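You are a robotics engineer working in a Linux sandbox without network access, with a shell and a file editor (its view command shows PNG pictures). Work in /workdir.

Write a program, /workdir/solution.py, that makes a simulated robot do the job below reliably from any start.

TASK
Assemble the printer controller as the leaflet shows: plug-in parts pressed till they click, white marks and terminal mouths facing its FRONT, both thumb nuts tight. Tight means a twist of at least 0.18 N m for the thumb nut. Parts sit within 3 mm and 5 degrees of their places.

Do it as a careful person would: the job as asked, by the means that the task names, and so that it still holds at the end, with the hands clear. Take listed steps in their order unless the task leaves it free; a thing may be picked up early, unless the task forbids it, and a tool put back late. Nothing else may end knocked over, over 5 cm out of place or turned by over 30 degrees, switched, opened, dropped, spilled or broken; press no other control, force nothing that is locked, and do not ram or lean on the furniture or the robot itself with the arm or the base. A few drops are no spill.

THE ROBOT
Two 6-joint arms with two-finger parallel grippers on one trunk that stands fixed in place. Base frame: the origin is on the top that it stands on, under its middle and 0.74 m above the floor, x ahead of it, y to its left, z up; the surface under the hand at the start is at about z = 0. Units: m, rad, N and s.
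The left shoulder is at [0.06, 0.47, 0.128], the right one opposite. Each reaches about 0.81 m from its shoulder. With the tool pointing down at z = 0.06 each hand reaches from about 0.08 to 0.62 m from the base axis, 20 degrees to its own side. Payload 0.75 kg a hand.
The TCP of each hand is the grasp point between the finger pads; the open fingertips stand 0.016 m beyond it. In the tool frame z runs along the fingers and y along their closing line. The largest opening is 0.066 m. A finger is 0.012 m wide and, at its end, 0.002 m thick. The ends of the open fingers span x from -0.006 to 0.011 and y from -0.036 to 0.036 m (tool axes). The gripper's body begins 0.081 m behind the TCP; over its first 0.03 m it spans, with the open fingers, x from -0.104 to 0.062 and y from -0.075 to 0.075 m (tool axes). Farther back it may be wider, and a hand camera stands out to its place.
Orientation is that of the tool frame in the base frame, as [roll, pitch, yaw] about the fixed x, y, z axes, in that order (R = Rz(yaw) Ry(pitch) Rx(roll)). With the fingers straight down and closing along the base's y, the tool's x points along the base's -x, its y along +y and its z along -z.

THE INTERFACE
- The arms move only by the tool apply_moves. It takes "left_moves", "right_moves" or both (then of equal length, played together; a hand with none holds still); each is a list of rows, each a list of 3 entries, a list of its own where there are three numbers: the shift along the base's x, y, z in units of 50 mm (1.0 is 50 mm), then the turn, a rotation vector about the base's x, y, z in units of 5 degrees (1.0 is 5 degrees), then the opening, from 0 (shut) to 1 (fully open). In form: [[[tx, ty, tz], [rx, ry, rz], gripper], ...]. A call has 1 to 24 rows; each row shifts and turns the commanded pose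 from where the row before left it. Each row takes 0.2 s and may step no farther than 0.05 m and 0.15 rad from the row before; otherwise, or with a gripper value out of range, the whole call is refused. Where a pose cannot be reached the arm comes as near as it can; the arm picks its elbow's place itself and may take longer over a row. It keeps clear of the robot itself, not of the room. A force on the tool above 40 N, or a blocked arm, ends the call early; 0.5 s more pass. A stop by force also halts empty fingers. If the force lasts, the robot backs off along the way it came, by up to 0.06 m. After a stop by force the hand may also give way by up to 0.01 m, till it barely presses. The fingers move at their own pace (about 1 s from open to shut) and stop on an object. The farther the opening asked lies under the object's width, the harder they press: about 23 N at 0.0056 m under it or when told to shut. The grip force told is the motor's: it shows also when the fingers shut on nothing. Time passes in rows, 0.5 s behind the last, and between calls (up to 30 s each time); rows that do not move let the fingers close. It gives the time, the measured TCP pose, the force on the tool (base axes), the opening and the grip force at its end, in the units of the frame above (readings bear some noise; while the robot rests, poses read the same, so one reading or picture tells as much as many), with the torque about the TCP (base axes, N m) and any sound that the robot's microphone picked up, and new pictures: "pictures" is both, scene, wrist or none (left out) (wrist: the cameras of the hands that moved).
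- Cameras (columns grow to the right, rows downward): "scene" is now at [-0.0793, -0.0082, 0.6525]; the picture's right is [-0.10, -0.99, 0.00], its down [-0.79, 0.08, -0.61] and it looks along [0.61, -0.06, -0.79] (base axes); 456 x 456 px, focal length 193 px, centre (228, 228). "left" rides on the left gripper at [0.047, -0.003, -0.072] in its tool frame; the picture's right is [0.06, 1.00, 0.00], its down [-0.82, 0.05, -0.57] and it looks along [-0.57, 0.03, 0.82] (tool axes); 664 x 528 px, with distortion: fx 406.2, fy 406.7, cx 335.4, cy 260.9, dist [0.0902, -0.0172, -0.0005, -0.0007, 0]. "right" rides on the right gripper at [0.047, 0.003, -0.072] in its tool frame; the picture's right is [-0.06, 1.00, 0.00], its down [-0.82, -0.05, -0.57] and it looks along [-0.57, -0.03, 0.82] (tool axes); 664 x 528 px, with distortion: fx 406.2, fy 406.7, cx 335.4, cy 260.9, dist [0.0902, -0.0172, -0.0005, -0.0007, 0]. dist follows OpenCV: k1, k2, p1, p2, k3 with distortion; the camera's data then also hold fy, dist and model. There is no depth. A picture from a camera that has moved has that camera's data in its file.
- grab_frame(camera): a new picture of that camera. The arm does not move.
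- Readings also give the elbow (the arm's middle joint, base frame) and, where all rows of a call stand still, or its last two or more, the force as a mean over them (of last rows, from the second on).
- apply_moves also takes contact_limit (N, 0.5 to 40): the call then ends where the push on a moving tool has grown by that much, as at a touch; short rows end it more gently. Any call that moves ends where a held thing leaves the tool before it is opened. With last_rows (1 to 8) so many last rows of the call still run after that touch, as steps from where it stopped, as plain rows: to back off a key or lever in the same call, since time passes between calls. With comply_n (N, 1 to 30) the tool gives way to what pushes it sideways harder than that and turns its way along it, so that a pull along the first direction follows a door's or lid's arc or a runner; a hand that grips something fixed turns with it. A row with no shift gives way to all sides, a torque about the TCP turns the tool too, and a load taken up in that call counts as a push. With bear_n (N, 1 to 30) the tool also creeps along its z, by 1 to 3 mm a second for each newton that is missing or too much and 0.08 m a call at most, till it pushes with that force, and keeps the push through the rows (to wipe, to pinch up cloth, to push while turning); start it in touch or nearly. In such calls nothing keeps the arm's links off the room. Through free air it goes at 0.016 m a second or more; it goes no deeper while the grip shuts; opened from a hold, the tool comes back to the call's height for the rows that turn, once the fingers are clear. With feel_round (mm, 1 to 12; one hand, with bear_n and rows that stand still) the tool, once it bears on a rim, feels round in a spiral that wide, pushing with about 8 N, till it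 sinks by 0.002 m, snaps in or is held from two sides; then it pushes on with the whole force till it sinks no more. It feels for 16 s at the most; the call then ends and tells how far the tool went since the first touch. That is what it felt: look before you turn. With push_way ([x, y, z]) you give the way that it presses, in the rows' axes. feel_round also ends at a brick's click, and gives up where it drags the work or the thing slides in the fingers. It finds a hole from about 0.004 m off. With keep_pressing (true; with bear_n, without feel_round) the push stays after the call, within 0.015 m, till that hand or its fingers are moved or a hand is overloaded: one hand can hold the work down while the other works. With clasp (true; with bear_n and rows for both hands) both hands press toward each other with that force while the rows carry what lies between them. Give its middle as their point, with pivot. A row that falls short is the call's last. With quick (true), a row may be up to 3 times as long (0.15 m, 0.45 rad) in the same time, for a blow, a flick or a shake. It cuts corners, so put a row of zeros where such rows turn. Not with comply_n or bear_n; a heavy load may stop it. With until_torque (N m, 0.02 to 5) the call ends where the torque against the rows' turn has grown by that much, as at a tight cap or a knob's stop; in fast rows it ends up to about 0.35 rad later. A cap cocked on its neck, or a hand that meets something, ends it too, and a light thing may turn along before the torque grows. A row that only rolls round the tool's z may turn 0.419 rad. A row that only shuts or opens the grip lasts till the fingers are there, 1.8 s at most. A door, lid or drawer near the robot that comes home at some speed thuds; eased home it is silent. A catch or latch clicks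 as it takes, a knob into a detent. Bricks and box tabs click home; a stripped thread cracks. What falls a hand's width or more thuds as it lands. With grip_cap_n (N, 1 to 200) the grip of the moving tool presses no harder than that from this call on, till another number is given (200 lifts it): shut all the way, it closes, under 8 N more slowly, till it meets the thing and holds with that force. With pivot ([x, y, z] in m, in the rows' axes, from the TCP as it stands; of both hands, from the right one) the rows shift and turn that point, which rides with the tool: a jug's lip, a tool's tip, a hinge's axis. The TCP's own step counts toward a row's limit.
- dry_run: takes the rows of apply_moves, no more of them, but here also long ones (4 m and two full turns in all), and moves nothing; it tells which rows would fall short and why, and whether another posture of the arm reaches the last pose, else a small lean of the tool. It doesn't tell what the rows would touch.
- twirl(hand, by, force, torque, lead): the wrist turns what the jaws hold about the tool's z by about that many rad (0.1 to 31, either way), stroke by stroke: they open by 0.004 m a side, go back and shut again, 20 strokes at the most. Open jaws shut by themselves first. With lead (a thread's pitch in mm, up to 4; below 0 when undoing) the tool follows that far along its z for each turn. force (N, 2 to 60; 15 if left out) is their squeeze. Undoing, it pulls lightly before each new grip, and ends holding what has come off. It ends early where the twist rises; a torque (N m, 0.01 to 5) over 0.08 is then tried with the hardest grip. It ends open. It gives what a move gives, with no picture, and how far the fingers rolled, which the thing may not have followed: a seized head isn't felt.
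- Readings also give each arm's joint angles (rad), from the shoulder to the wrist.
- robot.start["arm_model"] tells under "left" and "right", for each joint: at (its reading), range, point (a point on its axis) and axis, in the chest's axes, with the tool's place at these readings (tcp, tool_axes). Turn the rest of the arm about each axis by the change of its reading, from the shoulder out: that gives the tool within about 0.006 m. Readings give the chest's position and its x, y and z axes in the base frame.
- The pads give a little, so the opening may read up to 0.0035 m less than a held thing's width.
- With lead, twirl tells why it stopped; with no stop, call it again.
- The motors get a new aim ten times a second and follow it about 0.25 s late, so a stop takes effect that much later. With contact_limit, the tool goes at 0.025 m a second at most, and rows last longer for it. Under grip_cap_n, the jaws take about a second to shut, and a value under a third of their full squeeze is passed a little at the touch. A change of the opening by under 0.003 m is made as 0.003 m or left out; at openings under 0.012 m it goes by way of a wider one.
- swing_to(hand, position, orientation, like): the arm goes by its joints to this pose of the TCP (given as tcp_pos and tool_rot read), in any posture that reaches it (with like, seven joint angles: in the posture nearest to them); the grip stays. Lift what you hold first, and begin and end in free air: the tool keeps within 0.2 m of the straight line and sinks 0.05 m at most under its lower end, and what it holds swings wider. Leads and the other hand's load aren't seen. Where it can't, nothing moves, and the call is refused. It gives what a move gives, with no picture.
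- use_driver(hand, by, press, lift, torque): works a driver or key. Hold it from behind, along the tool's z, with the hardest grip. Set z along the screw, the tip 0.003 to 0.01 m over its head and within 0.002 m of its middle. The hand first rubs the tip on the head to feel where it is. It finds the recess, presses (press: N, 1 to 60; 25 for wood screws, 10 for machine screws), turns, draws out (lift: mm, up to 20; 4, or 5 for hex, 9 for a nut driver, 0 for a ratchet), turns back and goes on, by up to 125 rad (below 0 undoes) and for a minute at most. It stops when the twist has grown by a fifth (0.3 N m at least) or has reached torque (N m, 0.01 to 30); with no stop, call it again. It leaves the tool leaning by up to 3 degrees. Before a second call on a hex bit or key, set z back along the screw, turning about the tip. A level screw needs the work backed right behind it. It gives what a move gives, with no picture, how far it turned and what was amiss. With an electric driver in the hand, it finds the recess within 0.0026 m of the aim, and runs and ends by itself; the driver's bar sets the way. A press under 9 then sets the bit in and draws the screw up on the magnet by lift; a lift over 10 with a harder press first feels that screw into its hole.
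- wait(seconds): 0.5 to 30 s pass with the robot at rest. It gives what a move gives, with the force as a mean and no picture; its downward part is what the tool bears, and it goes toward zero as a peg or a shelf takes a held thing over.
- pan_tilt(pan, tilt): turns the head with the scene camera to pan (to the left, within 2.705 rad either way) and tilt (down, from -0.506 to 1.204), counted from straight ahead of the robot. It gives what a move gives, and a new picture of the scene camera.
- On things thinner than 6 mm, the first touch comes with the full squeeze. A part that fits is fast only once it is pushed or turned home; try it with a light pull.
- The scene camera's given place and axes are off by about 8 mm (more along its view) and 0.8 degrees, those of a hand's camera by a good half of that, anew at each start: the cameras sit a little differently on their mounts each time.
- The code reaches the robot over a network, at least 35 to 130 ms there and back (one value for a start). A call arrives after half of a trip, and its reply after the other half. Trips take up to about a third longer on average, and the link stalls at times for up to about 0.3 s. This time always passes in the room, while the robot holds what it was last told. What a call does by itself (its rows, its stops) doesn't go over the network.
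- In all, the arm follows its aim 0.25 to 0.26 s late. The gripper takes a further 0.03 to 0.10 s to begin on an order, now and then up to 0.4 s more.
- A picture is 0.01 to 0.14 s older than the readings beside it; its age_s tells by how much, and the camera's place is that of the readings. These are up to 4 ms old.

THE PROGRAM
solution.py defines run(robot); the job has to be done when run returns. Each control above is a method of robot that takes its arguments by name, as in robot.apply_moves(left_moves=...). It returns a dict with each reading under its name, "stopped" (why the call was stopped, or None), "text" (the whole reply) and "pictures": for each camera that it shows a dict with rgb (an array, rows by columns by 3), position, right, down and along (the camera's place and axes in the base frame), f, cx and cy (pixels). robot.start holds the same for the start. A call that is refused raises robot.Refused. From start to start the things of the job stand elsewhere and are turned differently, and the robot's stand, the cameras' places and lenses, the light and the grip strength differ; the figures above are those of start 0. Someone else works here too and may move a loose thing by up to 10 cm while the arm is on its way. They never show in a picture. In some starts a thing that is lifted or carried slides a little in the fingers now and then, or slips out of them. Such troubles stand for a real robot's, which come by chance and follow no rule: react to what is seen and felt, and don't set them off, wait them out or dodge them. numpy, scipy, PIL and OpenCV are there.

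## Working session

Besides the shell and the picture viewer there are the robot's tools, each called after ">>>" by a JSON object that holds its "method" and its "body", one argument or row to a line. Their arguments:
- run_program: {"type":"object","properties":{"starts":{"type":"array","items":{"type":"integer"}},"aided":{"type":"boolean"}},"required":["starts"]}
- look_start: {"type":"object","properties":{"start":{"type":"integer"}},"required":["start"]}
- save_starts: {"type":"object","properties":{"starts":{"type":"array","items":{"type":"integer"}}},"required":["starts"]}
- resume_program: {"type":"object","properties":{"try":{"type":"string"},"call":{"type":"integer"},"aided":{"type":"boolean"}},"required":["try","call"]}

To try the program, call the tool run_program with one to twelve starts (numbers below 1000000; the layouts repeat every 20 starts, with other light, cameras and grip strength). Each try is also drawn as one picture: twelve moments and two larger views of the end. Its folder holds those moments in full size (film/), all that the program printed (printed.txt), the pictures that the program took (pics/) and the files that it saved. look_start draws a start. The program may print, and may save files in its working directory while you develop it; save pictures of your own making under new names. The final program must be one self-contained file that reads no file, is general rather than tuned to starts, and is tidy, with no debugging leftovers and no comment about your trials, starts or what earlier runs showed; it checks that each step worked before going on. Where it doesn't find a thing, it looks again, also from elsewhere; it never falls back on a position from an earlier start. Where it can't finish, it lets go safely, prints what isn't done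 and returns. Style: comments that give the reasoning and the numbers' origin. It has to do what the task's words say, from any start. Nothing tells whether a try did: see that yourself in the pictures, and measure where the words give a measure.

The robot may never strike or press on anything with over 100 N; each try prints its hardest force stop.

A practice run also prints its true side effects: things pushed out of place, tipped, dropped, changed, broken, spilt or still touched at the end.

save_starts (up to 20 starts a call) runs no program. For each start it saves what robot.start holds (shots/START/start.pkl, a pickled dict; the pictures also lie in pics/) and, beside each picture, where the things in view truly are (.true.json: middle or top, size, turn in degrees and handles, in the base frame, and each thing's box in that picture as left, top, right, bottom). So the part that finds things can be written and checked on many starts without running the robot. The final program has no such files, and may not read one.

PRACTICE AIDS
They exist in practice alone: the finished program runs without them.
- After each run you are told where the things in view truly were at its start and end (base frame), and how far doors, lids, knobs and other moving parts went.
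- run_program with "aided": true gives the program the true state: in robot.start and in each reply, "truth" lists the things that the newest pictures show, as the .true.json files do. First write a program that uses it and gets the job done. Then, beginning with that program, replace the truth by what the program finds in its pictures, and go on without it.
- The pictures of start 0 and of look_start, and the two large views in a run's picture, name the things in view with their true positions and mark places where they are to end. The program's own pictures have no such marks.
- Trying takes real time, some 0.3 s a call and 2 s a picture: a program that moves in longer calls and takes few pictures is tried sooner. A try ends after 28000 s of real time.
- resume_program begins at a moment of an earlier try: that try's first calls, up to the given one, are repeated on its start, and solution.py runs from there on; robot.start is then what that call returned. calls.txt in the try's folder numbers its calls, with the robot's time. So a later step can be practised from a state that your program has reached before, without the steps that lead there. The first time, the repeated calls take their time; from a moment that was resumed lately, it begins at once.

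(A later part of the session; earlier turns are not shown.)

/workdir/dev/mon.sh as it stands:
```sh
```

```bash
cd /workdir; ls; ls src dev | head -100; wc -l src/*.py; cat dev/mk.py; nproc; free -g
```

```text
dev
pics
runs
shots
solution.py
src
src_038
start0
dev:
Ms1.pkl
Msk1.pkl
Pboard.pkl
Pkit.pkl
__pycache__
aimed.pkl
ba0.py
base0.py
c1.py
cal0.py
cal10.pkl
cal13.pkl
cal16.pkl
cal18.pkl
cal19.pkl
cal2.pkl
cal4.pkl
cal5.pkl
cal6.pkl
cal8.pkl
ch.py
ck.py
ckpt
e.py
e1.py
e2.py
err.pkl
f1.py
f2.py
f3.py
fin.py
g1.py
g2.py
g3.py
g4.py
geo0.py
h1.py
h2.py
h3.py
h4.py
h5.py
h6.py
h7.py
h8.py
h9.py
hd.py
hd2.py
hd3.py
hd4.py
hd5.py
hd6.py
hd7.py
hd8.py
hd9.py
held.pkl
held2.pkl
held3.pkl
held4.pkl
held5.pkl
ht.py
ht2.py
ht3.py
hv.py
k1.py
k2.py
lib.py
lint.py
mk.py
mon.sh
np_.py
nr.py
nu.py
nv.py
o1.txt
o2.py
o2.txt
old_models.py
oor.py
orth.py
p1.py
p2.py
p3.py
p4.py
p5.py
p6.py
p7.py
plot.py
q.py
q1.py
q10.py
q2.py
q3.py
q4.py
q5.py
q6.py
q7.py
q8.py
q9.py
r1.py
   129 src/a_math.py
   128 src/b_solid.py
    87 src/c_models.py
   239 src/d_view.py
    69 src/e_overview.py
   141 src/f_calibration.py
    84 src/g_room.py
   298 src/h_arm.py
   351 src/i_parts.py
   239 src/j_grasps.py
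   243 src/k_bench.py
   653 src/m_job.py
  2661 total
"mk.py [exp.py]: solution.py = src + recording (+ experiment);  mk.py final: without the dev lines"
import glob,sys
s=''.join(open(f).read() for f in sorted(glob.glob('/workdir/src/*.py')))
if sys.argv[1:]==['final']: s=''.join(l for l in s.splitlines(True) if not l.rstrip().endswith('#dev'))
else:
    s="import os,sys; os.environ['OMP_NUM_THREADS']=os.environ['OPENBLAS_NUM_THREADS']='1'; sys.path.insert(0,'/workdir/dev')\nimport rec as _rec\ntrace=_rec.trace\n"+s
    for f in sys.argv[1:]: s+='\n\n'+open('/workdir/dev/'+f).read()
    s+='\n\n_run=run\ndef run(robot): cv2.setNumThreads(1); _run(_rec.Rec(robot))\n'
open('/workdir/solution.py','w').write(s); compile(s,'s','exec'); print(len(s.splitlines()),'lines')
2
               total        used        free      shared  buff/cache   available
Mem:               3           0           3           0           0           3
Swap:              0           0           0
```

```bash
cd /workdir/dev; python mk.py final; python lint.py | grep -v "unused local"; grep -n "#dev" ../src/*.py | cut -c1-170; cat ../src/m_job.py | sed -n 1,330p
```

```text
2627 lines
../src/h_arm.py:104:            trace("send", side=self.side, aim=aims[-1], q=self.q, reply=reply["text"], stopped=reply["stopped"])  #dev
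../src/h_arm.py:155:            trace("settle", miss=gap, t=self.reply["clock"])  #dev
../src/h_arm.py:162:                trace("blocked", owed=lead, gap=gap)  #dev
../src/h_arm.py:270:                trace("balked", q=self.q, goal=goal, text=self.reply["text"])  #dev
../src/i_parts.py:344:                trace("rejected", point=point, part=part and (part.kind.name, part.worth, part.agreed))  #dev
../src/j_grasps.py:175:        trace("held", T=fit.T, T0=self.held, agreed=fit.agreed, count=fit.count, width=self.arm.width, near=scores[turn][slide], slide=self.SLIDES[
../src/k_bench.py:102:        trace("calibrated", arms={a.side: (a.given_mount, a.errors, a.white) for a in arms}, places=dict(self.places), leaflet=self.leaflet, misses=
../src/k_bench.py:123:        trace("stock", parts=[(p.kind.name, p.T, p.worth, p.agreed, p.lead) for p in found], shots=len(shots))  #dev
../src/k_bench.py:228:            trace("found", name=name, T=fit.T, T0=self.places[name], agreed=fit.agreed, count=fit.count)  #dev
../src/m_job.py:73:        trace("chassis", T=fit.T, T0=chassis, agreed=fit.agreed, count=fit.count)  #dev
../src/m_job.py:81:        trace("chassis", T=fine.T, T0=fit.T, agreed=fine.agreed, count=fine.count)  #dev
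../src/m_job.py:145:        trace("before", T=fit.T, T0=move.start, agreed=fit.agreed, count=fit.count)  #dev
../src/m_job.py:158:        trace("gripped", width=arm.width, due=move.width, slip=miss)  #dev
../src/m_job.py:262:        self.note("hover")  #dev
../src/m_job.py:265:        self.note("lowered")  #dev
../src/m_job.py:269:            self.note("borne")  #dev
../src/m_job.py:275:            self.note("borne")  #dev
../src/m_job.py:281:            self.note("borne")  #dev
../src/m_job.py:295:    def note(self, what):  #dev
../src/m_job.py:296:        move = self.move; C = pose(self.places["chassis"][:3, :3], move.end[:3, 3])  #dev
../src/m_job.py:297:        trace("state", what=what, T=inv(C) @ move.arm.tool @ move.held @ inv(move.end) @ C, text=move.arm.reply["text"], stopped=move.arm.reply["stopp
../src/m_job.py:313:        self.note("pressed")  #dev
../src/m_job.py:319:                self.note("rocked")  #dev
../src/m_job.py:347:                self.note("over")  #dev
../src/m_job.py:349:            self.note("down")  #dev
../src/m_job.py:363:            trace("twist", twist=arm.twist, q=arm.q[5], lag=arm.slack[5], width=arm.width, off=(arm.tool - start)[:3, 3])  #dev
../src/m_job.py:401:            trace("stroke", turned=turned, axis=axis - move.end[:3, 3], grips=len(grips), misses=misses)  #dev
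../src/m_job.py:412:            self.note("regripped")  #dev
../src/m_job.py:444:            trace("result", T=inv(place) @ part.T, agreed=fit.agreed, off=app(inv(place), part.middle) - kind.middle, colour=colour)  #dev
../src/m_job.py:492:        trace("move", name=kind.name, cost=move.cost, side=move.arm.side, start=move.start, end=move.end, grasp=move.grasp, final=move.final, gap=move
../src/m_job.py:521:            self.note("righted")  #dev
../src/m_job.py:559:        trace("level", tilt=angle(fit.T[:3, 2], Z) / DEG, agreed=fit.agreed)  #dev
../src/m_job.py:609:                trace("trouble", text=str(trouble) if isinstance(trouble, Trouble) else __import__("traceback").format_exc()[-700:])  #dev
../src/m_job.py:624:                trace("trouble", text=str(trouble))  #dev


# -------------------------------------------------------------------- job

class Seat:
    """A part's place: x, y and z in mm from the middle of the board's top.

    entry is how far above that the part first meets the socket's rim or the stud's end.
    """

    def __init__(self, kind, x, y, z, entry):
        self.kind, self.on_board, self.entry = kind, pose(p=np.array([x, y, z]) * MM), entry * MM


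BOARD_ON_CHASSIS = pose(p=.016 * Z)
# In the leaflet's order. Within its step 4 the red fuse goes first: the blue one would be in the leaning hand's way.
SEATS = ([Seat(MAIN_BOARD, 0, 0, 0, 52)] + [Seat(DRIVER, *socket, 1.5, 5.5) for socket in DRIVER_SOCKETS]
         + [Seat(RED_FUSE, *RED_SOCKET, 1.5, 6), Seat(BLUE_FUSE, *BLUE_SOCKET, 1.5, 6), Seat(MODULE, *MODULE_SOCKET, 1.5, 5.5)]
         + [Seat(TERMINAL, *socket, .8, 6.7) for socket in TERMINAL_SOCKETS]
         + [Seat(PILLAR, *stud, 0, 50) for stud in STUDS] + [Seat(FAN_BRIDGE, 0, 40, 34, 16)]
         + [Seat(NUT, *stud, 38, 12) for stud in STUDS])
LARGE = {MAIN_BOARD: "board", FAN_BRIDGE: "bridge"}
CATCH = 3 * MM      # a plug sinks freely into its socket till it is this far from home
TWIST = .25         # N m as read: the 0.18 asked for, 0.04 of the joint's friction and some to spare
PATIENCE = 2700     # s for one seat: enough for three searches of the whole table
STROKE = 2.8        # rad to either side, of the last joint's 3.05


def askew(height):
    """Poses of a plate that has slid down one stud, but is still this high on the other, or half as high."""
    return [pose(about(Y, side * up / (STUDS[1][0] * MM)), up * Z) for side in (-1, 1) for up in (height / 4, height / 2)]


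class Job(Bench):
    """The assembly, seat by seat. Each move begins with a fresh look, so any of them can simply be done again."""

    def __init__(self, robot):
        super().__init__(robot)
        self.mishaps = Trouble, robot.Refused, ValueError       # numpy's, where a search is left without candidates
        self.done, self.racks = [], {}
        self.move = None        # the move whose part is in the fingers
        self.focus = None       # the kind and the place last worked on: where to look after a mishap
        # Of the seat now being filled:
        self.offered = False    # whether a part may be in it
        self.used = False       # whether one was ever left there: if another will not go in, it may have been overlooked
        self.presses = 0        # full presses on its plug
        self.tight = False      # whether its nut has borne the full twist
        self.handled = []       # places where its parts were put down or gave trouble, and what that counts

    @property
    def snapped(self):
        return any(arm.snaps for arm in self.arms.values())

    @property
    def clock(self):
        return max(arm.reply["clock"] for arm in self.arms.values())

    # ---- seeing

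    def place_of(self, seat):
        """Sockets are where the board has come to lie; the studs belong to the chassis."""
        board = self.mounted[0][1] if seat.kind in PLUGS else BOARD_ON_CHASSIS
        return self.places["chassis"] @ board @ seat.on_board

    def sight_seat(self, seat, shots):
        """The seat's pose as these pictures have it, which takes in the small errors of the arm that took them.

        The board has some play in the chassis, so only the one that bears the seat is fitted.
        """
        chassis, whole = self.places["chassis"], self.solid_of("chassis")
        leeway = (.005, .005, .001, .003, .003, .03)
        fit = Fit(whole, shots, chassis, (12, 8, 5, 3), leeway)
        trace("chassis", T=fit.T, T0=chassis, agreed=fit.agreed, count=fit.count)  #dev
        if fit.count < (150 if fit.agreed > .45 else 400):      # too little of it shows past the hand and its load
            return self.place_of(seat)
        if fit.agreed < .33 * self.strict:
            raise Trouble("the chassis is not where it was")
        things = [CHASSIS] + [moved(kind.pieces, T) for kind, T in self.mounted]
        solid = Solid(things.pop(int(seat.kind in PLUGS)), 1.2, sum(things, []))
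        fine = Fit(solid, shots, fit.T, (4, 3, 2), (.001, .001, .0004, .002, .002, .005))
        trace("chassis", T=fine.T, T0=fit.T, agreed=fine.agreed, count=fine.count)  #dev
        self.places["chassis"] = flat(*fit.T[:2, 3], KIT_TOP, yaw_of(fit.T))
        return (fine.T if fine.count > 100 and fine.agreed > .5 else fit.T) @ inv(self.places["chassis"]) @ self.place_of(seat)

    def choose(self, kind):
        """A loose part of this kind, freshly seen from near by; best the one last handled."""
        if kind in LARGE:
            return Part(kind, self.find_again(LARGE[kind]))
        searches = self.searches(kind)
        for _ in range(60):
            known = [part for part in self.parts if part.kind is kind]
            if known:
                part = max(known, key=lambda part: part.agreed + part.worth / 2 - part.tilt / 4 + self.urgency(part))
                part = self.inspect(part.middle, kind)
                if part:
                    return part
            elif look := next(searches, None):
                try:
                    look()
                except Trouble as trouble:
                    print(f"a look is left out: {trouble}")
            else:
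                break
        # It has to be somewhere. On something of its own colour little but its edges speaks for it, in a blur little but its colour.
        likely = [part for _, _, part in self.hints if part.kind is kind and part.worth > .02
                  and part.agreed + min(part.worth, .4) / 3 > .55 * self.strict]
        if not likely:
            self.offered = self.used
            raise Trouble(f"no {kind.name} is to be found")
        return max(likely, key=lambda part: part.agreed + self.urgency(part) / 4)

    def on_board(self, part):
        return (abs(app(inv(self.places["chassis"]), part.middle)[:2]) < [.1, .066]).all()

    def urgency(self, part):
        """A part that lies on the board goes first, then one that was just put down; one that gave trouble goes last."""
        return 4 * self.on_board(part) + sum(worth for point, worth in self.handled if norm(point - part.middle) < .02)

    def see_held(self):
        """Look how the part sits in the fingers; returns the picture without the part's pixels."""
        move = self.move
        arm, shot = move.arm, move.arm.look()
        if arm.width < move.width - 4 * MM:
            raise Trouble(f"the {move.kind.name} has slipped")
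        if move.compare(shot) < self.strict:
            raise Trouble(f"it is unclear how the {move.kind.name} sits in the fingers")
        shot.hide(move.kind.pieces, inv(arm.mount) @ move.held)
        arm.load = app(move.held, move.kind.skin)
        return shot

    # ---- taking and putting

    def backed_off(self, move, tool, by):
        """The tool pose drawn back along the fingers till their ends are this far short of the part."""
        points = app(move.held, move.kind.skin)
        return tool @ pose(p=(points[norm(points[:, :2]) < .025, 2].min() - TIP[2] - by) * Z)

    def grip(self, part, move):
        """Go to the part, look once more, since it may have been moved meanwhile, and close on it."""
        arm, kind = move.arm, move.kind
        self.make_way_for(arm)
        arm.set_opening(move.width + 2 * move.gap)
        arm.travel(self.room(), arm.joints_for(self.backed_off(move, move.start @ move.grasp, .02)))
        fit = Fit(kind.solid, [arm.look()], move.start, (6, 4, 3, 2), (.0007, .02))
        trace("before", T=fit.T, T0=move.start, agreed=fit.agreed, count=fit.count)  #dev
        if fit.agreed < .33 * self.strict:
            raise Trouble(f"the {kind.name} is not where it was")
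        tool = fit.T @ move.grasp
        near = self.backed_off(move, tool, .004)
        arm.slide_to(near, .006)
        arm.settle(near, up=3 * MM)
        for T in blend(near, tool, [.6, 1]):
            arm.slide_to(T, .004)
        arm.settle(tool, side=1.2 * MM, tries=5)
        arm.opening = 0
        shot = arm.look()
        miss = gap_between(inv(arm.tool) @ fit.T, move.held, TIP) * [1, 0, 1, 0, 1, 0]
        trace("gripped", width=arm.width, due=move.width, slip=miss)  #dev
        if not move.fits_fingers or norm(miss[:3]) > 5 * MM:
            self.let_go(move, move.gap)
            raise Trouble(f"the fingers missed the {kind.name}")
        move.held = nudge(move.held, miss, TIP)
        move.memorise(shot)
        arm.load, self.move = app(move.held, kind.skin), move
        self.parts = [other for other in self.parts if other is not part]
        self.absent = LARGE.get(kind)

    def let_go(self, move, gap):
        arm, tool = move.arm, move.arm.tool
        arm.relax()
        arm.set_opening(max(move.width, arm.width) + 2 * gap)
        arm.load, self.move = np.zeros((0, 3)), None
        if abs(app(inv(tool), arm.tool[:3, 3])[1]) > gap / 2:
            # The freed arm has sprung aside, and a finger that rubs on the part would take it along.
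            arm.settle(tool, side=MM, up=5 * MM, tries=5)
        arm.slide_to(self.backed_off(move, arm.tool, .006), .005)

    def best_end(self, ends, extra=0):
        """Of these poses of the part, the one that suits the hand best as it now holds it; None if none will do.

        Less room is asked for than in the plan, which has to allow for a small slide or turn in the fingers.
        """
        move = self.move
        tools = ends @ inv(move.held)
        cost = (hand_cost(self.room(), tools, np.full(len(ends), move.width), .7 * MM, 62 * DEG) + reach_cost(move.arm, tools)
                + extra - .3 * (norm(gap_between(ends, move.end, move.end[:3, 3])[:, 3:]) < .1))
        return cost.argmin() if np.isfinite(cost.min()) else None

    def somewhere(self):
        """Where to put the held part down if it can't go where it was meant to."""
        move = self.move
        if move.kind in LARGE:
            return self.racks[LARGE[move.kind]]
        rests = [(release, 1 - tipping + tilt) for rest, tipping in move.kind.rests for release, tilt in move.kind.releases(rest, tipping)]
        rests.append((move.kind.on_floor((move.arm.tool @ move.held)[:3, :3]), 3))
        rests.append((move.kind.on_floor(DOWN @ move.held[:3, :3]), 4))
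        places = [flat(*spot, yaw) for spot in self.spots() for yaw in np.arange(12) * 30 * DEG]
        ends = np.array([place @ rest for place in places for rest, _ in rests])
        k = self.best_end(ends, np.tile([cost for _, cost in rests], len(places)))
        return move.start if k is None else ends[k]

    def set_down(self, end, watching=True):
        move = self.move
        arm = move.arm
        arm.travel(self.room(), arm.joints_for(shifted(end, .025 * Z) @ inv(move.held)))
        if watching:
            self.see_held()
            # Where a slide has brought the fingers too near the floor, the part may drop a little.
            ends = shifted(end, np.arange(4)[:, None] * MM * Z)
            k = self.best_end(ends, np.arange(4))
            if k is None:
                raise Trouble(f"the {move.kind.name} has turned in the fingers")
            end = ends[k]
        tool = end @ inv(move.held)
        arm.slide_to(shifted(tool, .006 * Z), .005)
        arm.settle(shifted(tool, .005 * Z), side=2 * MM, up=2 * MM)
        arm.slide_to(shifted(tool, -MM * Z), .002)
        arm.settle(shifted(tool, -.5 * MM * Z), side=2 * MM, tries=3)
        self.let_go(move, GAPS[0])
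        self.leave(move.kind, end)
        self.handled.append((app(end, move.kind.middle), 2))
        arm.withdraw(self.room())

    def leave(self, kind, T):
        """Note that a part now lies loose about here."""
        self.focus = kind, app(T, kind.middle)
        if kind in LARGE:
            self.places[LARGE[kind]], self.absent = T, None
        else:
            self.parts.append(Part(kind, T))

    # ---- seating

    def line_up(self, seat):
        """Bring the part just over its seat, looking at both on the way down; returns the part's pose when seated."""
        move, place = self.move, self.place_of(seat)
        arm, turn = move.arm, None
        # The first look is from above the studs' ends, in case the chassis has been moved.
        for height in (max(.056 - seat.on_board[2, 3], seat.entry + .012), seat.entry + .004, seat.entry + .004):
            held, k = move.held, self.best_end(shifted(place, CATCH * Z) @ move.kind.turns)
            if k is None:
                raise Trouble(f"the {move.kind.name} cannot be seated as it is held")
            first, turn, move.end = turn is None, move.kind.turns[k], place @ move.kind.turns[k]
            tools = shifted(move.end, np.linspace(height, seat.entry + .004, 8)[:, None] * Z) @ inv(held)
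            tool = tools[arm.usable(arm.joints_for(tools), -.1).argmax()]
            if norm(tool[:3, 3] - arm.tool[:3, 3]) > .005 or first:
                arm.travel(self.room(), arm.joints_for(tool))
            if not first:
                arm.settle(tool, held[:3, 3], up=1.5 * MM)
            seen = self.sight_seat(seat, [self.see_held()])
            shift, place = norm(seen[:3, 3] - place[:3, 3]), seen
            if not first and move.held is held and shift < 2 * MM:
                break
        return place @ turn

    def enter(self, seat, aside):
        """Lower the part into its socket or onto its stud, aiming this far aside; whether it went in."""
        move = self.move
        arm, move.end = move.arm, shifted(self.line_up(seat), aside)
        tool = shifted(move.end, (seat.entry + .002) * Z) @ inv(move.held)
        arm.settle(tool, app(move.held @ inv(move.end), move.foot), side=.4 * MM, tries=10)
        self.note("hover")  #dev
        self.offered = True
        arm.slide_to(shifted(tool, -.006 * Z), .002)
        self.note("lowered")  #dev
        if seat.kind is NUT:
            arm.slide_to(shifted(tool, -.009 * Z), .002)
            arm.push(2)
            self.note("borne")  #dev
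            return move.offset[2] < seat.entry - 3 * MM
        # On the rim it would stay at the entry, but for the hand's give of about 0.1 mm a newton.
        inside = seat.entry - (1.7 * MM if seat.kind in PLUGS else 3.5 * MM)
        if move.offset[2] > inside - MM or seat.kind in FUSES:
            arm.bear(5, rows=6)
            self.note("borne")  #dev
            move.rests_at(seat.entry)
        # A fuse shows too little between the fingers for its height alone to be trusted.
        if (move.offset[2] > inside or seat.kind in FUSES) and not arm.snaps and seat.kind is not MAIN_BOARD:
            touch = move.offset[2]
            caught = arm.bear(5, feel_round=2.5)
            self.note("borne")  #dev
            if seat.kind in PLUGS and (caught or move.offset[2] < touch - .8 * MM):
                move.rests_at(CATCH)
            # Beside its socket a plug sinks, too, but by the whole height of the rim.
            if seat.kind in PLUGS and not arm.snaps and move.offset[2] < touch - 6.2 * MM:
                return False
        if seat.kind in PLUGS:
            return arm.snaps or -1.5 * MM < move.offset[2] < inside and norm(move.offset[:2]) < 5.5 * MM
        if move.offset[2] < inside and seat.kind in LARGE:      # with only one hole on its stud it has turned in the fingers
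            self.see_held()
            if angle((arm.tool @ move.held)[:3, 2], Z) > 4 * DEG:
                return False
        return move.offset[2] < inside and norm(move.offset[:2]) < 4.5 * MM

    def note(self, what):  #dev
        move = self.move; C = pose(self.places["chassis"][:3, :3], move.end[:3, 3])  #dev
        trace("state", what=what, T=inv(C) @ move.arm.tool @ move.held @ inv(move.end) @ C, text=move.arm.reply["text"], stopped=move.arm.reply["stopped"])  #dev

    def turned_about_foot(self, turn):
        return nudge(self.move.arm.tool, np.r_[0, 0, 0, turn], self.move.foot + self.move.offset)

    def press(self):
        """Press a plug till it snaps home; at most 25 N are needed, and the robot stops at 40 N.

        One that is cocked jams, so it is rocked in small steps to take it through the upright.
        """
        move = self.move
        arm = move.arm
        if arm.snaps or angle(arm.tool[:3, 2], -Z) > PRESSING_LEAN + 3 * DEG:
            return
        self.presses += 1
        arm.bear(28, rows=12)
        self.note("pressed")  #dev
        upright = arm.tool[:3, :3]
        for lean in (0, 3, 6, 9, 0, -3, -6, -9, 0):
            if not arm.snaps and -2 * CATCH < move.offset[2] < CATCH + MM and norm(move.offset[:2]) < 8 * MM:
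                step = lean * DEG + rotvec(upright @ arm.tool[:3, :3].T) @ upright[:, 1]
                arm.bear(27, rows=5 if lean else 10, to=self.turned_about_foot(step * upright[:, 1]))
                self.note("rocked")  #dev
        arm.bear(2)

    def insert(self, seat):
        move = self.move
        arm, kind = move.arm, move.kind
        # Feeling for the studs would tip the board. It is offered to each side instead, by the play of its holes.
        for aside in 1.3 * MM * np.array([0 * X, Y, -Y, X, -X]) if kind is MAIN_BOARD else np.zeros((3, 3)):
            if self.enter(seat, aside):
                move.docked = True
                if kind in PLUGS:
                    self.press()
```

```bash
cd /workdir/dev; cat ../src/m_job.py | sed -n 330,660p
```

```text
                    self.press()
                if kind not in PLUGS or arm.snaps or move.offset[2] < CATCH + 2 * MM:
                    break
            move.docked = False
            arm.relax()
            arm.withdraw(self.room())
        else:
            raise Trouble(f"the {kind.name} does not go in")
        if kind is NUT:
            self.screw_down()
        elif kind not in PLUGS:
            if move.offset[2] > 8 * MM:
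                # The board has still to pass the chassis's rim, 2.5 mm above its seat.
                over = shifted(move.end, 4.5 * MM * Z) @ inv(move.held)
                arm.relax()
                arm.slide_to(over, .004)
                arm.settle(over, move.held[:3, 3], side=.5 * MM, tries=4)
                self.note("over")  #dev
            arm.bear(4, rows=6)
            self.note("down")  #dev

    def stays_on_nut(self, since):
        """Fingers that slip round a nut soon wander off it."""
        arm = self.move.arm
        return arm.width > self.move.width - 3.5 * MM and norm((arm.tool - since)[:2, 3]) < 4 * MM

    def tighten(self):
        """Go on in small steps and read the twist after each, as with a torque wrench; whether it was reached."""
        arm = self.move.arm
        start, twists = arm.tool, []
        while len(twists) < 14 and arm.q[5] < STROKE + .15 and self.stays_on_nut(start):
            arm.roll(.04)
            twists.append(arm.twist)
            trace("twist", twist=arm.twist, q=arm.q[5], lag=arm.slack[5], width=arm.width, off=(arm.tool - start)[:3, 3])  #dev
            # Single readings scatter by 0.03 N m.
            if len(twists) > 2 and np.mean(twists[-3:]) > TWIST:
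                return True
        return False

    def over_nut(self, axis, height):
        """The tool upright on this axis and turned as it now is, with the fingers' ends this high above the bridge."""
        tool = self.move.arm.tool
        return pose(turn_onto(tool[:3, 2], -Z) @ tool[:3, :3], axis + (TIP[2] + height) * Z)

    def screw_down(self):
        """Turn the nut, stroke by stroke, till it bears the twist. It takes about six turns.

        The last joint alone does it, nearly a turn a stroke: the robot's own twirl lets the soft arm wander off the nut.
        """
        move = self.move
        arm, axis, turned = move.arm, move.end[:3, 3].copy(), 0
        for _ in range(14):
            if turned < 2 * np.pi:      # till the thread has surely taken
                arm.push(2)
            grips = [arm.tool]
            while arm.q[5] < STROKE - .1:
                before = arm.q[5]
                snug = arm.roll(min(STROKE - before, .7), .14, until_torque=.16)
                turned += arm.q[5] - before
                if not self.stays_on_nut(grips[-1]):
                    break
                grips.append(arm.tool)
                if snug:
                    self.tight = self.tighten()
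                    if self.tight:
                        return
                    break
            # The soft arm yields to the shut fingers, so each grip tells where the nut lies along its closing line.
            across = np.array(grips)[:, :2, 1]
            misses = np.sum(across * (np.array(grips)[:, :2, 3] - axis[:2]), 1)
            axis[:2] += np.linalg.solve(across.T @ across + .5 * np.eye(2), across.T @ misses)
            trace("stroke", turned=turned, axis=axis - move.end[:3, 3], grips=len(grips), misses=misses)  #dev
            arm.set_opening(move.width + .02)
            arm.hang_free()
            arm.settle(self.over_nut(axis, .012), side=2.5 * MM, up=4 * MM)
            if app(arm.tool, TIP)[2] < axis[2] + 4 * MM:
                raise Trouble("the fingers do not come clear of the fan bridge")
            arm.roll(-STROKE - arm.q[5])
            arm.hang_free()
            # The fingers' ends go level with the knob's lower part.
            arm.settle(self.over_nut(axis, .007) @ pose(p=-NUT_AXIS), up=2 * MM, tries=6)
            arm.set_opening(0)
            self.note("regripped")  #dev
            if not move.fits_fingers:
                raise Trouble("the fingers missed the thumb nut")

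    # ---- checking

    def sight_in_seat(self, seat):
        """The part that is in the seat or stands in its mouth, and the seat's pose as the same pictures have it."""
        kind, nominal = seat.kind, self.place_of(seat)
        self.parts = [part for part in self.parts if norm(part.middle - app(nominal, kind.middle)) > .012]
        leans = pose(rot(grid(*[np.arange(-2, 3) * 7 * DEG] * 2, [0])))
        tries = [shifted(lean, CATCH * .7 * Z) for lean in leans[::1 if kind in FUSES else 12]] if kind in PLUGS else []
        tries += [pose(p=lift * Z) for lift in (0, CATCH, seat.entry)]
        if kind in LARGE:
            tries += [inv(nominal) @ self.places[LARGE[kind]]] + askew(seat.entry)
        if kind in (DRIVER, MODULE) and not self.snapped:       # back to front, a keyed plug stops short
            tries += [T @ HALF_TURN for T in tries]
        shots = []
        for _ in range(2):
            shots = self.close_shots(app(nominal, kind.middle), 2, .2 if kind in LARGE else .14, shots,
                                     [(kind.pieces, shifted(nominal, CATCH * Z))])
            clear = [copy.copy(shot) for shot in shots]
            for shot in clear:
                shot.hide(kind.pieces, inv(shot.T) @ nominal, 5)
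            place = self.sight_seat(seat, clear)
            fit = max((Fit(kind.solid, shots, place @ T, (6, 4, 3, 2), (.001, .001, .002, .07, .07, .04), place[:3, 3]) for T in tries),
                      key=lambda fit: fit.merit)
            part = Part(kind, fit.T, agreed=fit.agreed)
            if kind is TERMINAL and not self.snapped and mouths_ahead(fit.T, shots) < 0:
                part.T = fit.T @ HALF_TURN
            # An empty socket of the part's colour also fits its edges, but lacks the colour above the rim.
            colour = np.mean([e.merit(kind, fit.T[None, :3, :3], part.middle[None]) for e in self.evidence(shots)]) if kind in PLUGS else 0
            trace("result", T=inv(place) @ part.T, agreed=fit.agreed, off=app(inv(place), part.middle) - kind.middle, colour=colour)  #dev
            if fit.agreed > .47 * self.strict and colour > -5:
                return part, place
            if colour < -20:
                break
        # What the hand has heard or felt there makes up for a poor fit.
        felt = self.snapped if kind in PLUGS else self.tight
        return part if felt and fit.agreed > .3 and colour > -5 else None, place

    def check(self, seat):
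        """Look at the seat. If its part is home, note that; if it only stands there, return it to be taken again."""
        kind, (part, place) = seat.kind, self.sight_in_seat(seat)
        if part is None:
            self.offered, self.absent = False, None
            raise Trouble(f"the {kind.name} is not in its seat")
        off, lean = app(inv(place), part.middle) - kind.middle, kind.apart(part.T, place)
        # The pictures are good to about 2 mm in height and 5 degrees; a plug's snap is the surer sign.
        if kind in PLUGS:
            home = self.snapped and off[2] < CATCH and lean < 12 * DEG or self.presses > 3 and off[2] < MM and lean < 4 * DEG
        else:
            home = off[2] < 2 * MM and lean < 4 * DEG and (kind is not NUT or self.tight)
        if not home or norm(off[:2]) > 2.5 * MM:
            if kind in LARGE:
                self.leave(kind, part.T)
            else:
                self.parts.append(part)
            return part
        T = inv(place) @ flat(*part.T[:2, 3], place[2, 3], yaw_of(part.T)) if kind in LARGE else np.eye(4)
        self.mounted.append((kind, inv(self.places["chassis"]) @ self.place_of(seat) @ T))
        self.places.pop(LARGE.get(kind), None)
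        self.absent = None
        self.done.append(seat)

    # ---- the steps

    def stands_in(self, part, seat):
        place = self.place_of(seat)
        off = app(inv(place), part.middle) - part.kind.middle
        return norm(off[:2]) < 4 * MM and off[2] < seat.entry - .5 * MM and part.kind.apart(part.T, place) < 25 * DEG

    def advance(self, seat, part, doubt):
        """Make one move of this part toward its seat."""
        kind = seat.kind
        self.focus, started = (kind, part.middle), kind in PLUGS + [NUT] and self.stands_in(part, seat)
        move = plan_move(list(self.arms.values()), self.room([part, LARGE.get(kind)]), part, self.place_of(seat),
                         [] if started else self.spots(), doubt)
        if move is None:
            raise Trouble(f"there is no way to take the {kind.name}")
        trace("move", name=kind.name, cost=move.cost, side=move.arm.side, start=move.start, end=move.end, grasp=move.grasp, final=move.final, gap=move.gap, width=move.width, tilt=part.tilt)  #dev
        arm = move.arm
        self.offered = move.docked = started
        if not started:
            self.left.snaps = self.right.snaps = 0
        if kind is NUT and move.final:
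            self.park(arm)      # it is to roll without a wobble
        if kind is MAIN_BOARD:
            # It will hide the chassis, so the empty hand looks first, from the very posture in which it will bring it.
            self.make_way_for(arm)
            arm.travel(self.room(), arm.joints_for(shifted(move.end, (seat.entry + .004) * Z) @ move.grasp), 8)
            self.sight_seat(seat, [arm.look()])
        self.grip(part, move)
        if not started:
            lying = arm.tool
            arm.slide_to(shifted(lying, .02 * Z), .005)
            # Friction takes up to 16 mm of that. Pulling on would lift the chassis.
            if arm.tool[2, 3] < lying[2, 3] + 2.5 * MM and self.on_board(part):
                move.docked = True
                raise Trouble(f"the {kind.name} is caught")
            arm.withdraw(self.room())
            self.see_held()
            if not move.final:
                return self.set_down(move.end)
            self.insert(seat)
        elif kind is NUT:
            self.screw_down()
        else:
            arm.slide_to(self.turned_about_foot(rotvec(turn_onto((arm.tool @ move.held)[:3, 2], Z))), .002)
            self.note("righted")  #dev
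            self.press()
        self.leave_seat()
        if kind is NUT:     # the twist may have turned the chassis a little
            self.find_again("chassis")

    def leave_seat(self):
        move, self.used = self.move, True
        if move.kind in LARGE:
            self.leave(move.kind, move.arm.tool @ move.held)
        self.focus = move.kind, app(move.arm.tool @ move.held, move.kind.middle)
        self.let_go(move, RELEASE_GAP)
        move.arm.withdraw(Room([(move.kind.pieces, shifted(move.end, CATCH * Z))], self.room()))

    def get_clear(self):
        """Take the hands up, with what they hold unless it has gone or is in its seat."""
        move = self.move
        if move and move.docked:
            self.leave_seat()
        elif move and move.arm.width < min(move.width - 4 * MM, 2 * MM) + MM:
            move.arm.load, self.move = np.zeros((0, 3)), None
            self.leave(move.kind, flat(*(move.arm.tool @ move.held)[:2, 3], move.start[2, 3], yaw_of(move.arm.tool @ move.held)))
        for arm in self.arms.values():
            try:
                arm.withdraw(self.room())
            except Trouble as trouble:
                if len(arm.load) and "reach" not in str(trouble):
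                    move.docked = True      # it is caught on something, and is let go next time
                raise

    def level_board(self):
        """A plug that jams in its socket's mouth takes the board up with it. If that sticks on the studs, push it down."""
        board = self.mounted[0][1]
        level, pieces = self.places["chassis"] @ board, sum((moved(kind.pieces, inv(board) @ T) for kind, T in self.mounted), [])
        shots, solid = self.close_shots(level[:3, 3], 2, .26, unlisted=[(pieces, shifted(level, .04 * Z))]), Solid(pieces, 2)
        # It may also have risen at the front, turning about its rear edge.
        tries = [nudge(T, np.r_[0, 0, 0, tilt * X], .062 * Y) for T in [np.eye(4)] + askew(SEATS[0].entry) for tilt in (0, -10 * DEG)]
        fit = max((Fit(solid, shots, level @ T, (12, 8, 5, 3, 2), (.005, .05)) for T in tries), key=lambda fit: fit.merit)
        trace("level", tilt=angle(fit.T[:3, 2], Z) / DEG, agreed=fit.agreed)  #dev
        if fit.agreed < .5 or angle(fit.T[:3, 2], Z) < 3 * DEG:
            return
        arm, room = shots[0].arm, Room([(pieces, fit.T)], self.room())
        yaw, lean = grid(np.arange(12) * 30 * DEG, np.array([0, 15, 30]) * DEG).T
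        tools = pose(about(Z, yaw) @ about(Y, lean) @ DOWN, app(fit.T, HEAT_SINK_TOP) + .008 * Z) @ pose(p=-TIP)
        cost = hand_cost(room, tools, np.zeros(len(tools))) + reach_cost(arm, tools)
        if np.isfinite(cost.min()):
            arm.set_opening(0)
            arm.travel(room, arm.joints_for(tools[cost.argmin()]))
            arm.bear(8, rows=20)
            arm.relax()
            arm.withdraw(room)

    def put_away(self):
        self.offered = self.used
        self.make_way_for(self.move.arm)
        self.move.compare(self.move.arm.look())
        self.set_down(self.somewhere(), False)

    def recover(self):
        """After a mishap: get clear, empty the hand, and look again at all that may have changed."""
        self.get_clear()
        if SEATS[0] in self.done and all(kind is not FAN_BRIDGE for kind, _ in self.mounted):
            self.level_board()
        self.find_again("chassis")
        if self.move:
            self.put_away()
        elif self.focus and self.focus[0] not in LARGE and not self.offered:
            self.handled.append((self.focus[1], -.5))
            self.look_round(self.focus[1])

    def fill(self, seat):
        self.offered = self.used = self.tight = troubled = False
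        self.presses, self.setbacks, self.handled, self.focus = 0, 0, [], None
        begun = self.clock
        for attempt in range(30):
            if self.clock > begun + PATIENCE:
                break
            try:
                if troubled:
                    self.recover()
                    troubled = False
                part = self.check(seat) if self.offered else None
                if seat in self.done:
                    return
                # Three moves are the most that a part usually needs; after them, other ways get a chance.
                self.advance(seat, part or self.choose(seat.kind), .3 * max(attempt % 10 - 2, 0))
            except self.mishaps as trouble:
                print(f"{seat.kind.name}: {trouble}")
                trace("trouble", text=str(trouble) if isinstance(trouble, Trouble) else __import__("traceback").format_exc()[-700:])  #dev
                troubled, self.setbacks = True, self.setbacks + 1
        raise Hopeless(f"the {seat.kind.name} could not be seated")

    def prepare(self):
        for _ in range(3):
            try:
                self.look_over()
                shots = self.calibrate()
                self.find_again("chassis")
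                self.racks = dict(self.places)
                return self.survey(*self.USUAL, shots=[shot for shot in shots if shot.arm is self.right])
            except self.mishaps as trouble:
                print(f"looking round: {trouble}")
                self.setbacks += 1
                trace("trouble", text=str(trouble))  #dev
        raise Hopeless("the kit could not be made out")

    def finish(self):
        """Leave the hands empty and clear."""
        for _ in range(3):
            try:
                self.get_clear()
                if self.move:
                    self.put_away()
                for arm in self.arms.values():
                    self.park(arm)
                return
            except self.mishaps as trouble:
                print(f"clearing the hands: {trouble}")


def run(robot):
    job = Job(robot)
    try:
        job.prepare()
        for seat in SEATS:
            job.fill(seat)
    except Hopeless as reason:
        print(f"Given up: {reason}.")
    finally:
        if job.leaflet is not None:
            job.finish()
        missing = [seat.kind.name for seat in SEATS if seat not in job.done]
        print("Not done: " + ", ".join(missing) if missing else "The controller is assembled.")
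```

```bash
cd /workdir; sed -n 1,60p solution.py; grep -n -B3 -A3 "def turned_about_foot" solution.py; cat dev/mon.sh; cat dev/rec.py | head -70; ls runs | tail -5
```

```text
import copy
import functools

import cv2
import numpy as np
from scipy.optimize import least_squares
from scipy.spatial import ConvexHull, cKDTree
from scipy.spatial.transform import Rotation

MM = 1e-3
DEG = np.pi / 180
X, Y, Z = np.eye(3)


# ------------------------------------------------------------------ poses
# A pose is a 4 x 4 matrix; most helpers also take stacks of them.

def rot(vector):
    vector = np.array(vector, float)
    return Rotation.from_rotvec(vector.reshape(-1, 3)).as_matrix().reshape(vector.shape + (3,))


def rotvec(R):
    return Rotation.from_matrix(np.array(R).reshape(-1, 3, 3)).as_rotvec().reshape(R.shape[:-1])


def about(axis, angle):
    return rot(np.multiply.outer(angle, axis))


def pose(R=np.eye(3), p=(0, 0, 0)):
    T = np.zeros(np.broadcast_shapes(np.shape(R)[:-2], np.shape(p)[:-1]) + (4, 4))
    T[..., :3, :3], T[..., :3, 3], T[..., 3, 3] = R, p, 1
    return T


def inv(T):
    Rt = np.swapaxes(T[..., :3, :3], -1, -2)
    return pose(Rt, -(Rt @ T[..., :3, 3:])[..., 0])


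def app(T, points):
    return np.asarray(points) @ np.swapaxes(T[..., :3, :3], -1, -2) + (
        T[:3, 3] if T.ndim == 2 else T[..., None, :3, 3])


def shifted(T, by):
    return pose(p=by) @ T


def flat(x, y, z, yaw):
    return pose(about(Z, yaw), (x, y, z))


def yaw_of(T):
    return np.arctan2(T[1, 0], T[0, 0])


def norm(v):
    return np.linalg.norm(v, axis=-1)
2283-        return move.offset[2] < inside and norm(move.offset[:2]) < 4.5 * MM
2284-
2285-
2286:    def turned_about_foot(self, turn):
2287-        return nudge(self.move.arm.tool, np.r_[0, 0, 0, turn], self.move.foot + self.move.offset)
2288-
2289-    def press(self):
import pickle, time, numpy as np, cv2, glob, os
import ctypes; ctypes.CDLL('libc.so.6').mallopt(-3,2000000)
def strip(r):
    r=dict(r); r['pictures']={k:{a:b for a,b in p.items() if a!='rgb'} for k,p in (r.get('pictures') or {}).items()}; return r
class Rec:
    "records every call (without the pixels, which the run folder holds anyway)"
    def __init__(s,robot):
        live.append(s); s._r=robot; s.start=robot.start; s.Refused=robot.Refused; s._f=open('rec.pkl','wb'); s.tag=''; s.n=0; s.cap=None; s.clock=robot.start['clock']; s._put('start',{},robot.start)
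    def _put(s,name,kw,r): pickle.dump((name,kw,strip(r) if isinstance(r,dict) else r,s.tag,time.time(),time.process_time()),s._f); s._f.flush()
    def __getattr__(s,name):
        def f(**kw):
            s.n+=1
            try: r=getattr(s._r,name)(**kw)
            except s.Refused as e: s._put(name,kw,str(e)); raise
            s._put(name,kw,r)
            s.clock=r.get('clock',s.clock)
            if s.cap and r.get('clock',0)>s.cap[0]: raise s.cap[1]()
            return r
        return f
def load(d):
    d=d if os.path.isdir(d) else '/workdir/runs/'+d; out=[]
    with open(d+'/rec.pkl','rb') as f:
        while True:
            try: name,kw,r,tag,t,cpu=pickle.load(f)
            except Exception: break
            if not isinstance(r,dict): r={'refused':r,'pictures':{}}
            r.update(call=name,kw=kw,tag=tag,real=t,cpu=cpu,n=len(out),dir=d); out.append(r)
    for cam in ('scene','left','right'):
        for r,f in zip([r for r in out if cam in r['pictures']],sorted(glob.glob(d+'/pics/*_%s.png'%cam),key=lambda f:int(os.path.basename(f).split('_')[0]))): r['pictures'][cam]['file']=f
    return out
def pic(r,cam):
    p=dict(r['pictures'][cam]); p['rgb']=np.ascontiguousarray(cv2.imread(p['file'])[:,:,::-1]); return p
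_t=None; live=[]
def trace(kind,**kw):
    global _t
    if not live: return
    if _t is None: _t=open('trace.pkl','wb')
    pickle.dump(dict(kw,kind=kind,n=live[0].n),_t); _t.flush()
def traces(d):
    d=d if os.path.isdir(d) else '/workdir/runs/'+d; out=[]
    with open(d+'/trace.pkl','rb') as f:
        while True:
            try: out.append(pickle.load(f))
            except Exception: return out
038_start55
038_start57
038_start67
038_start71
038_start72
```

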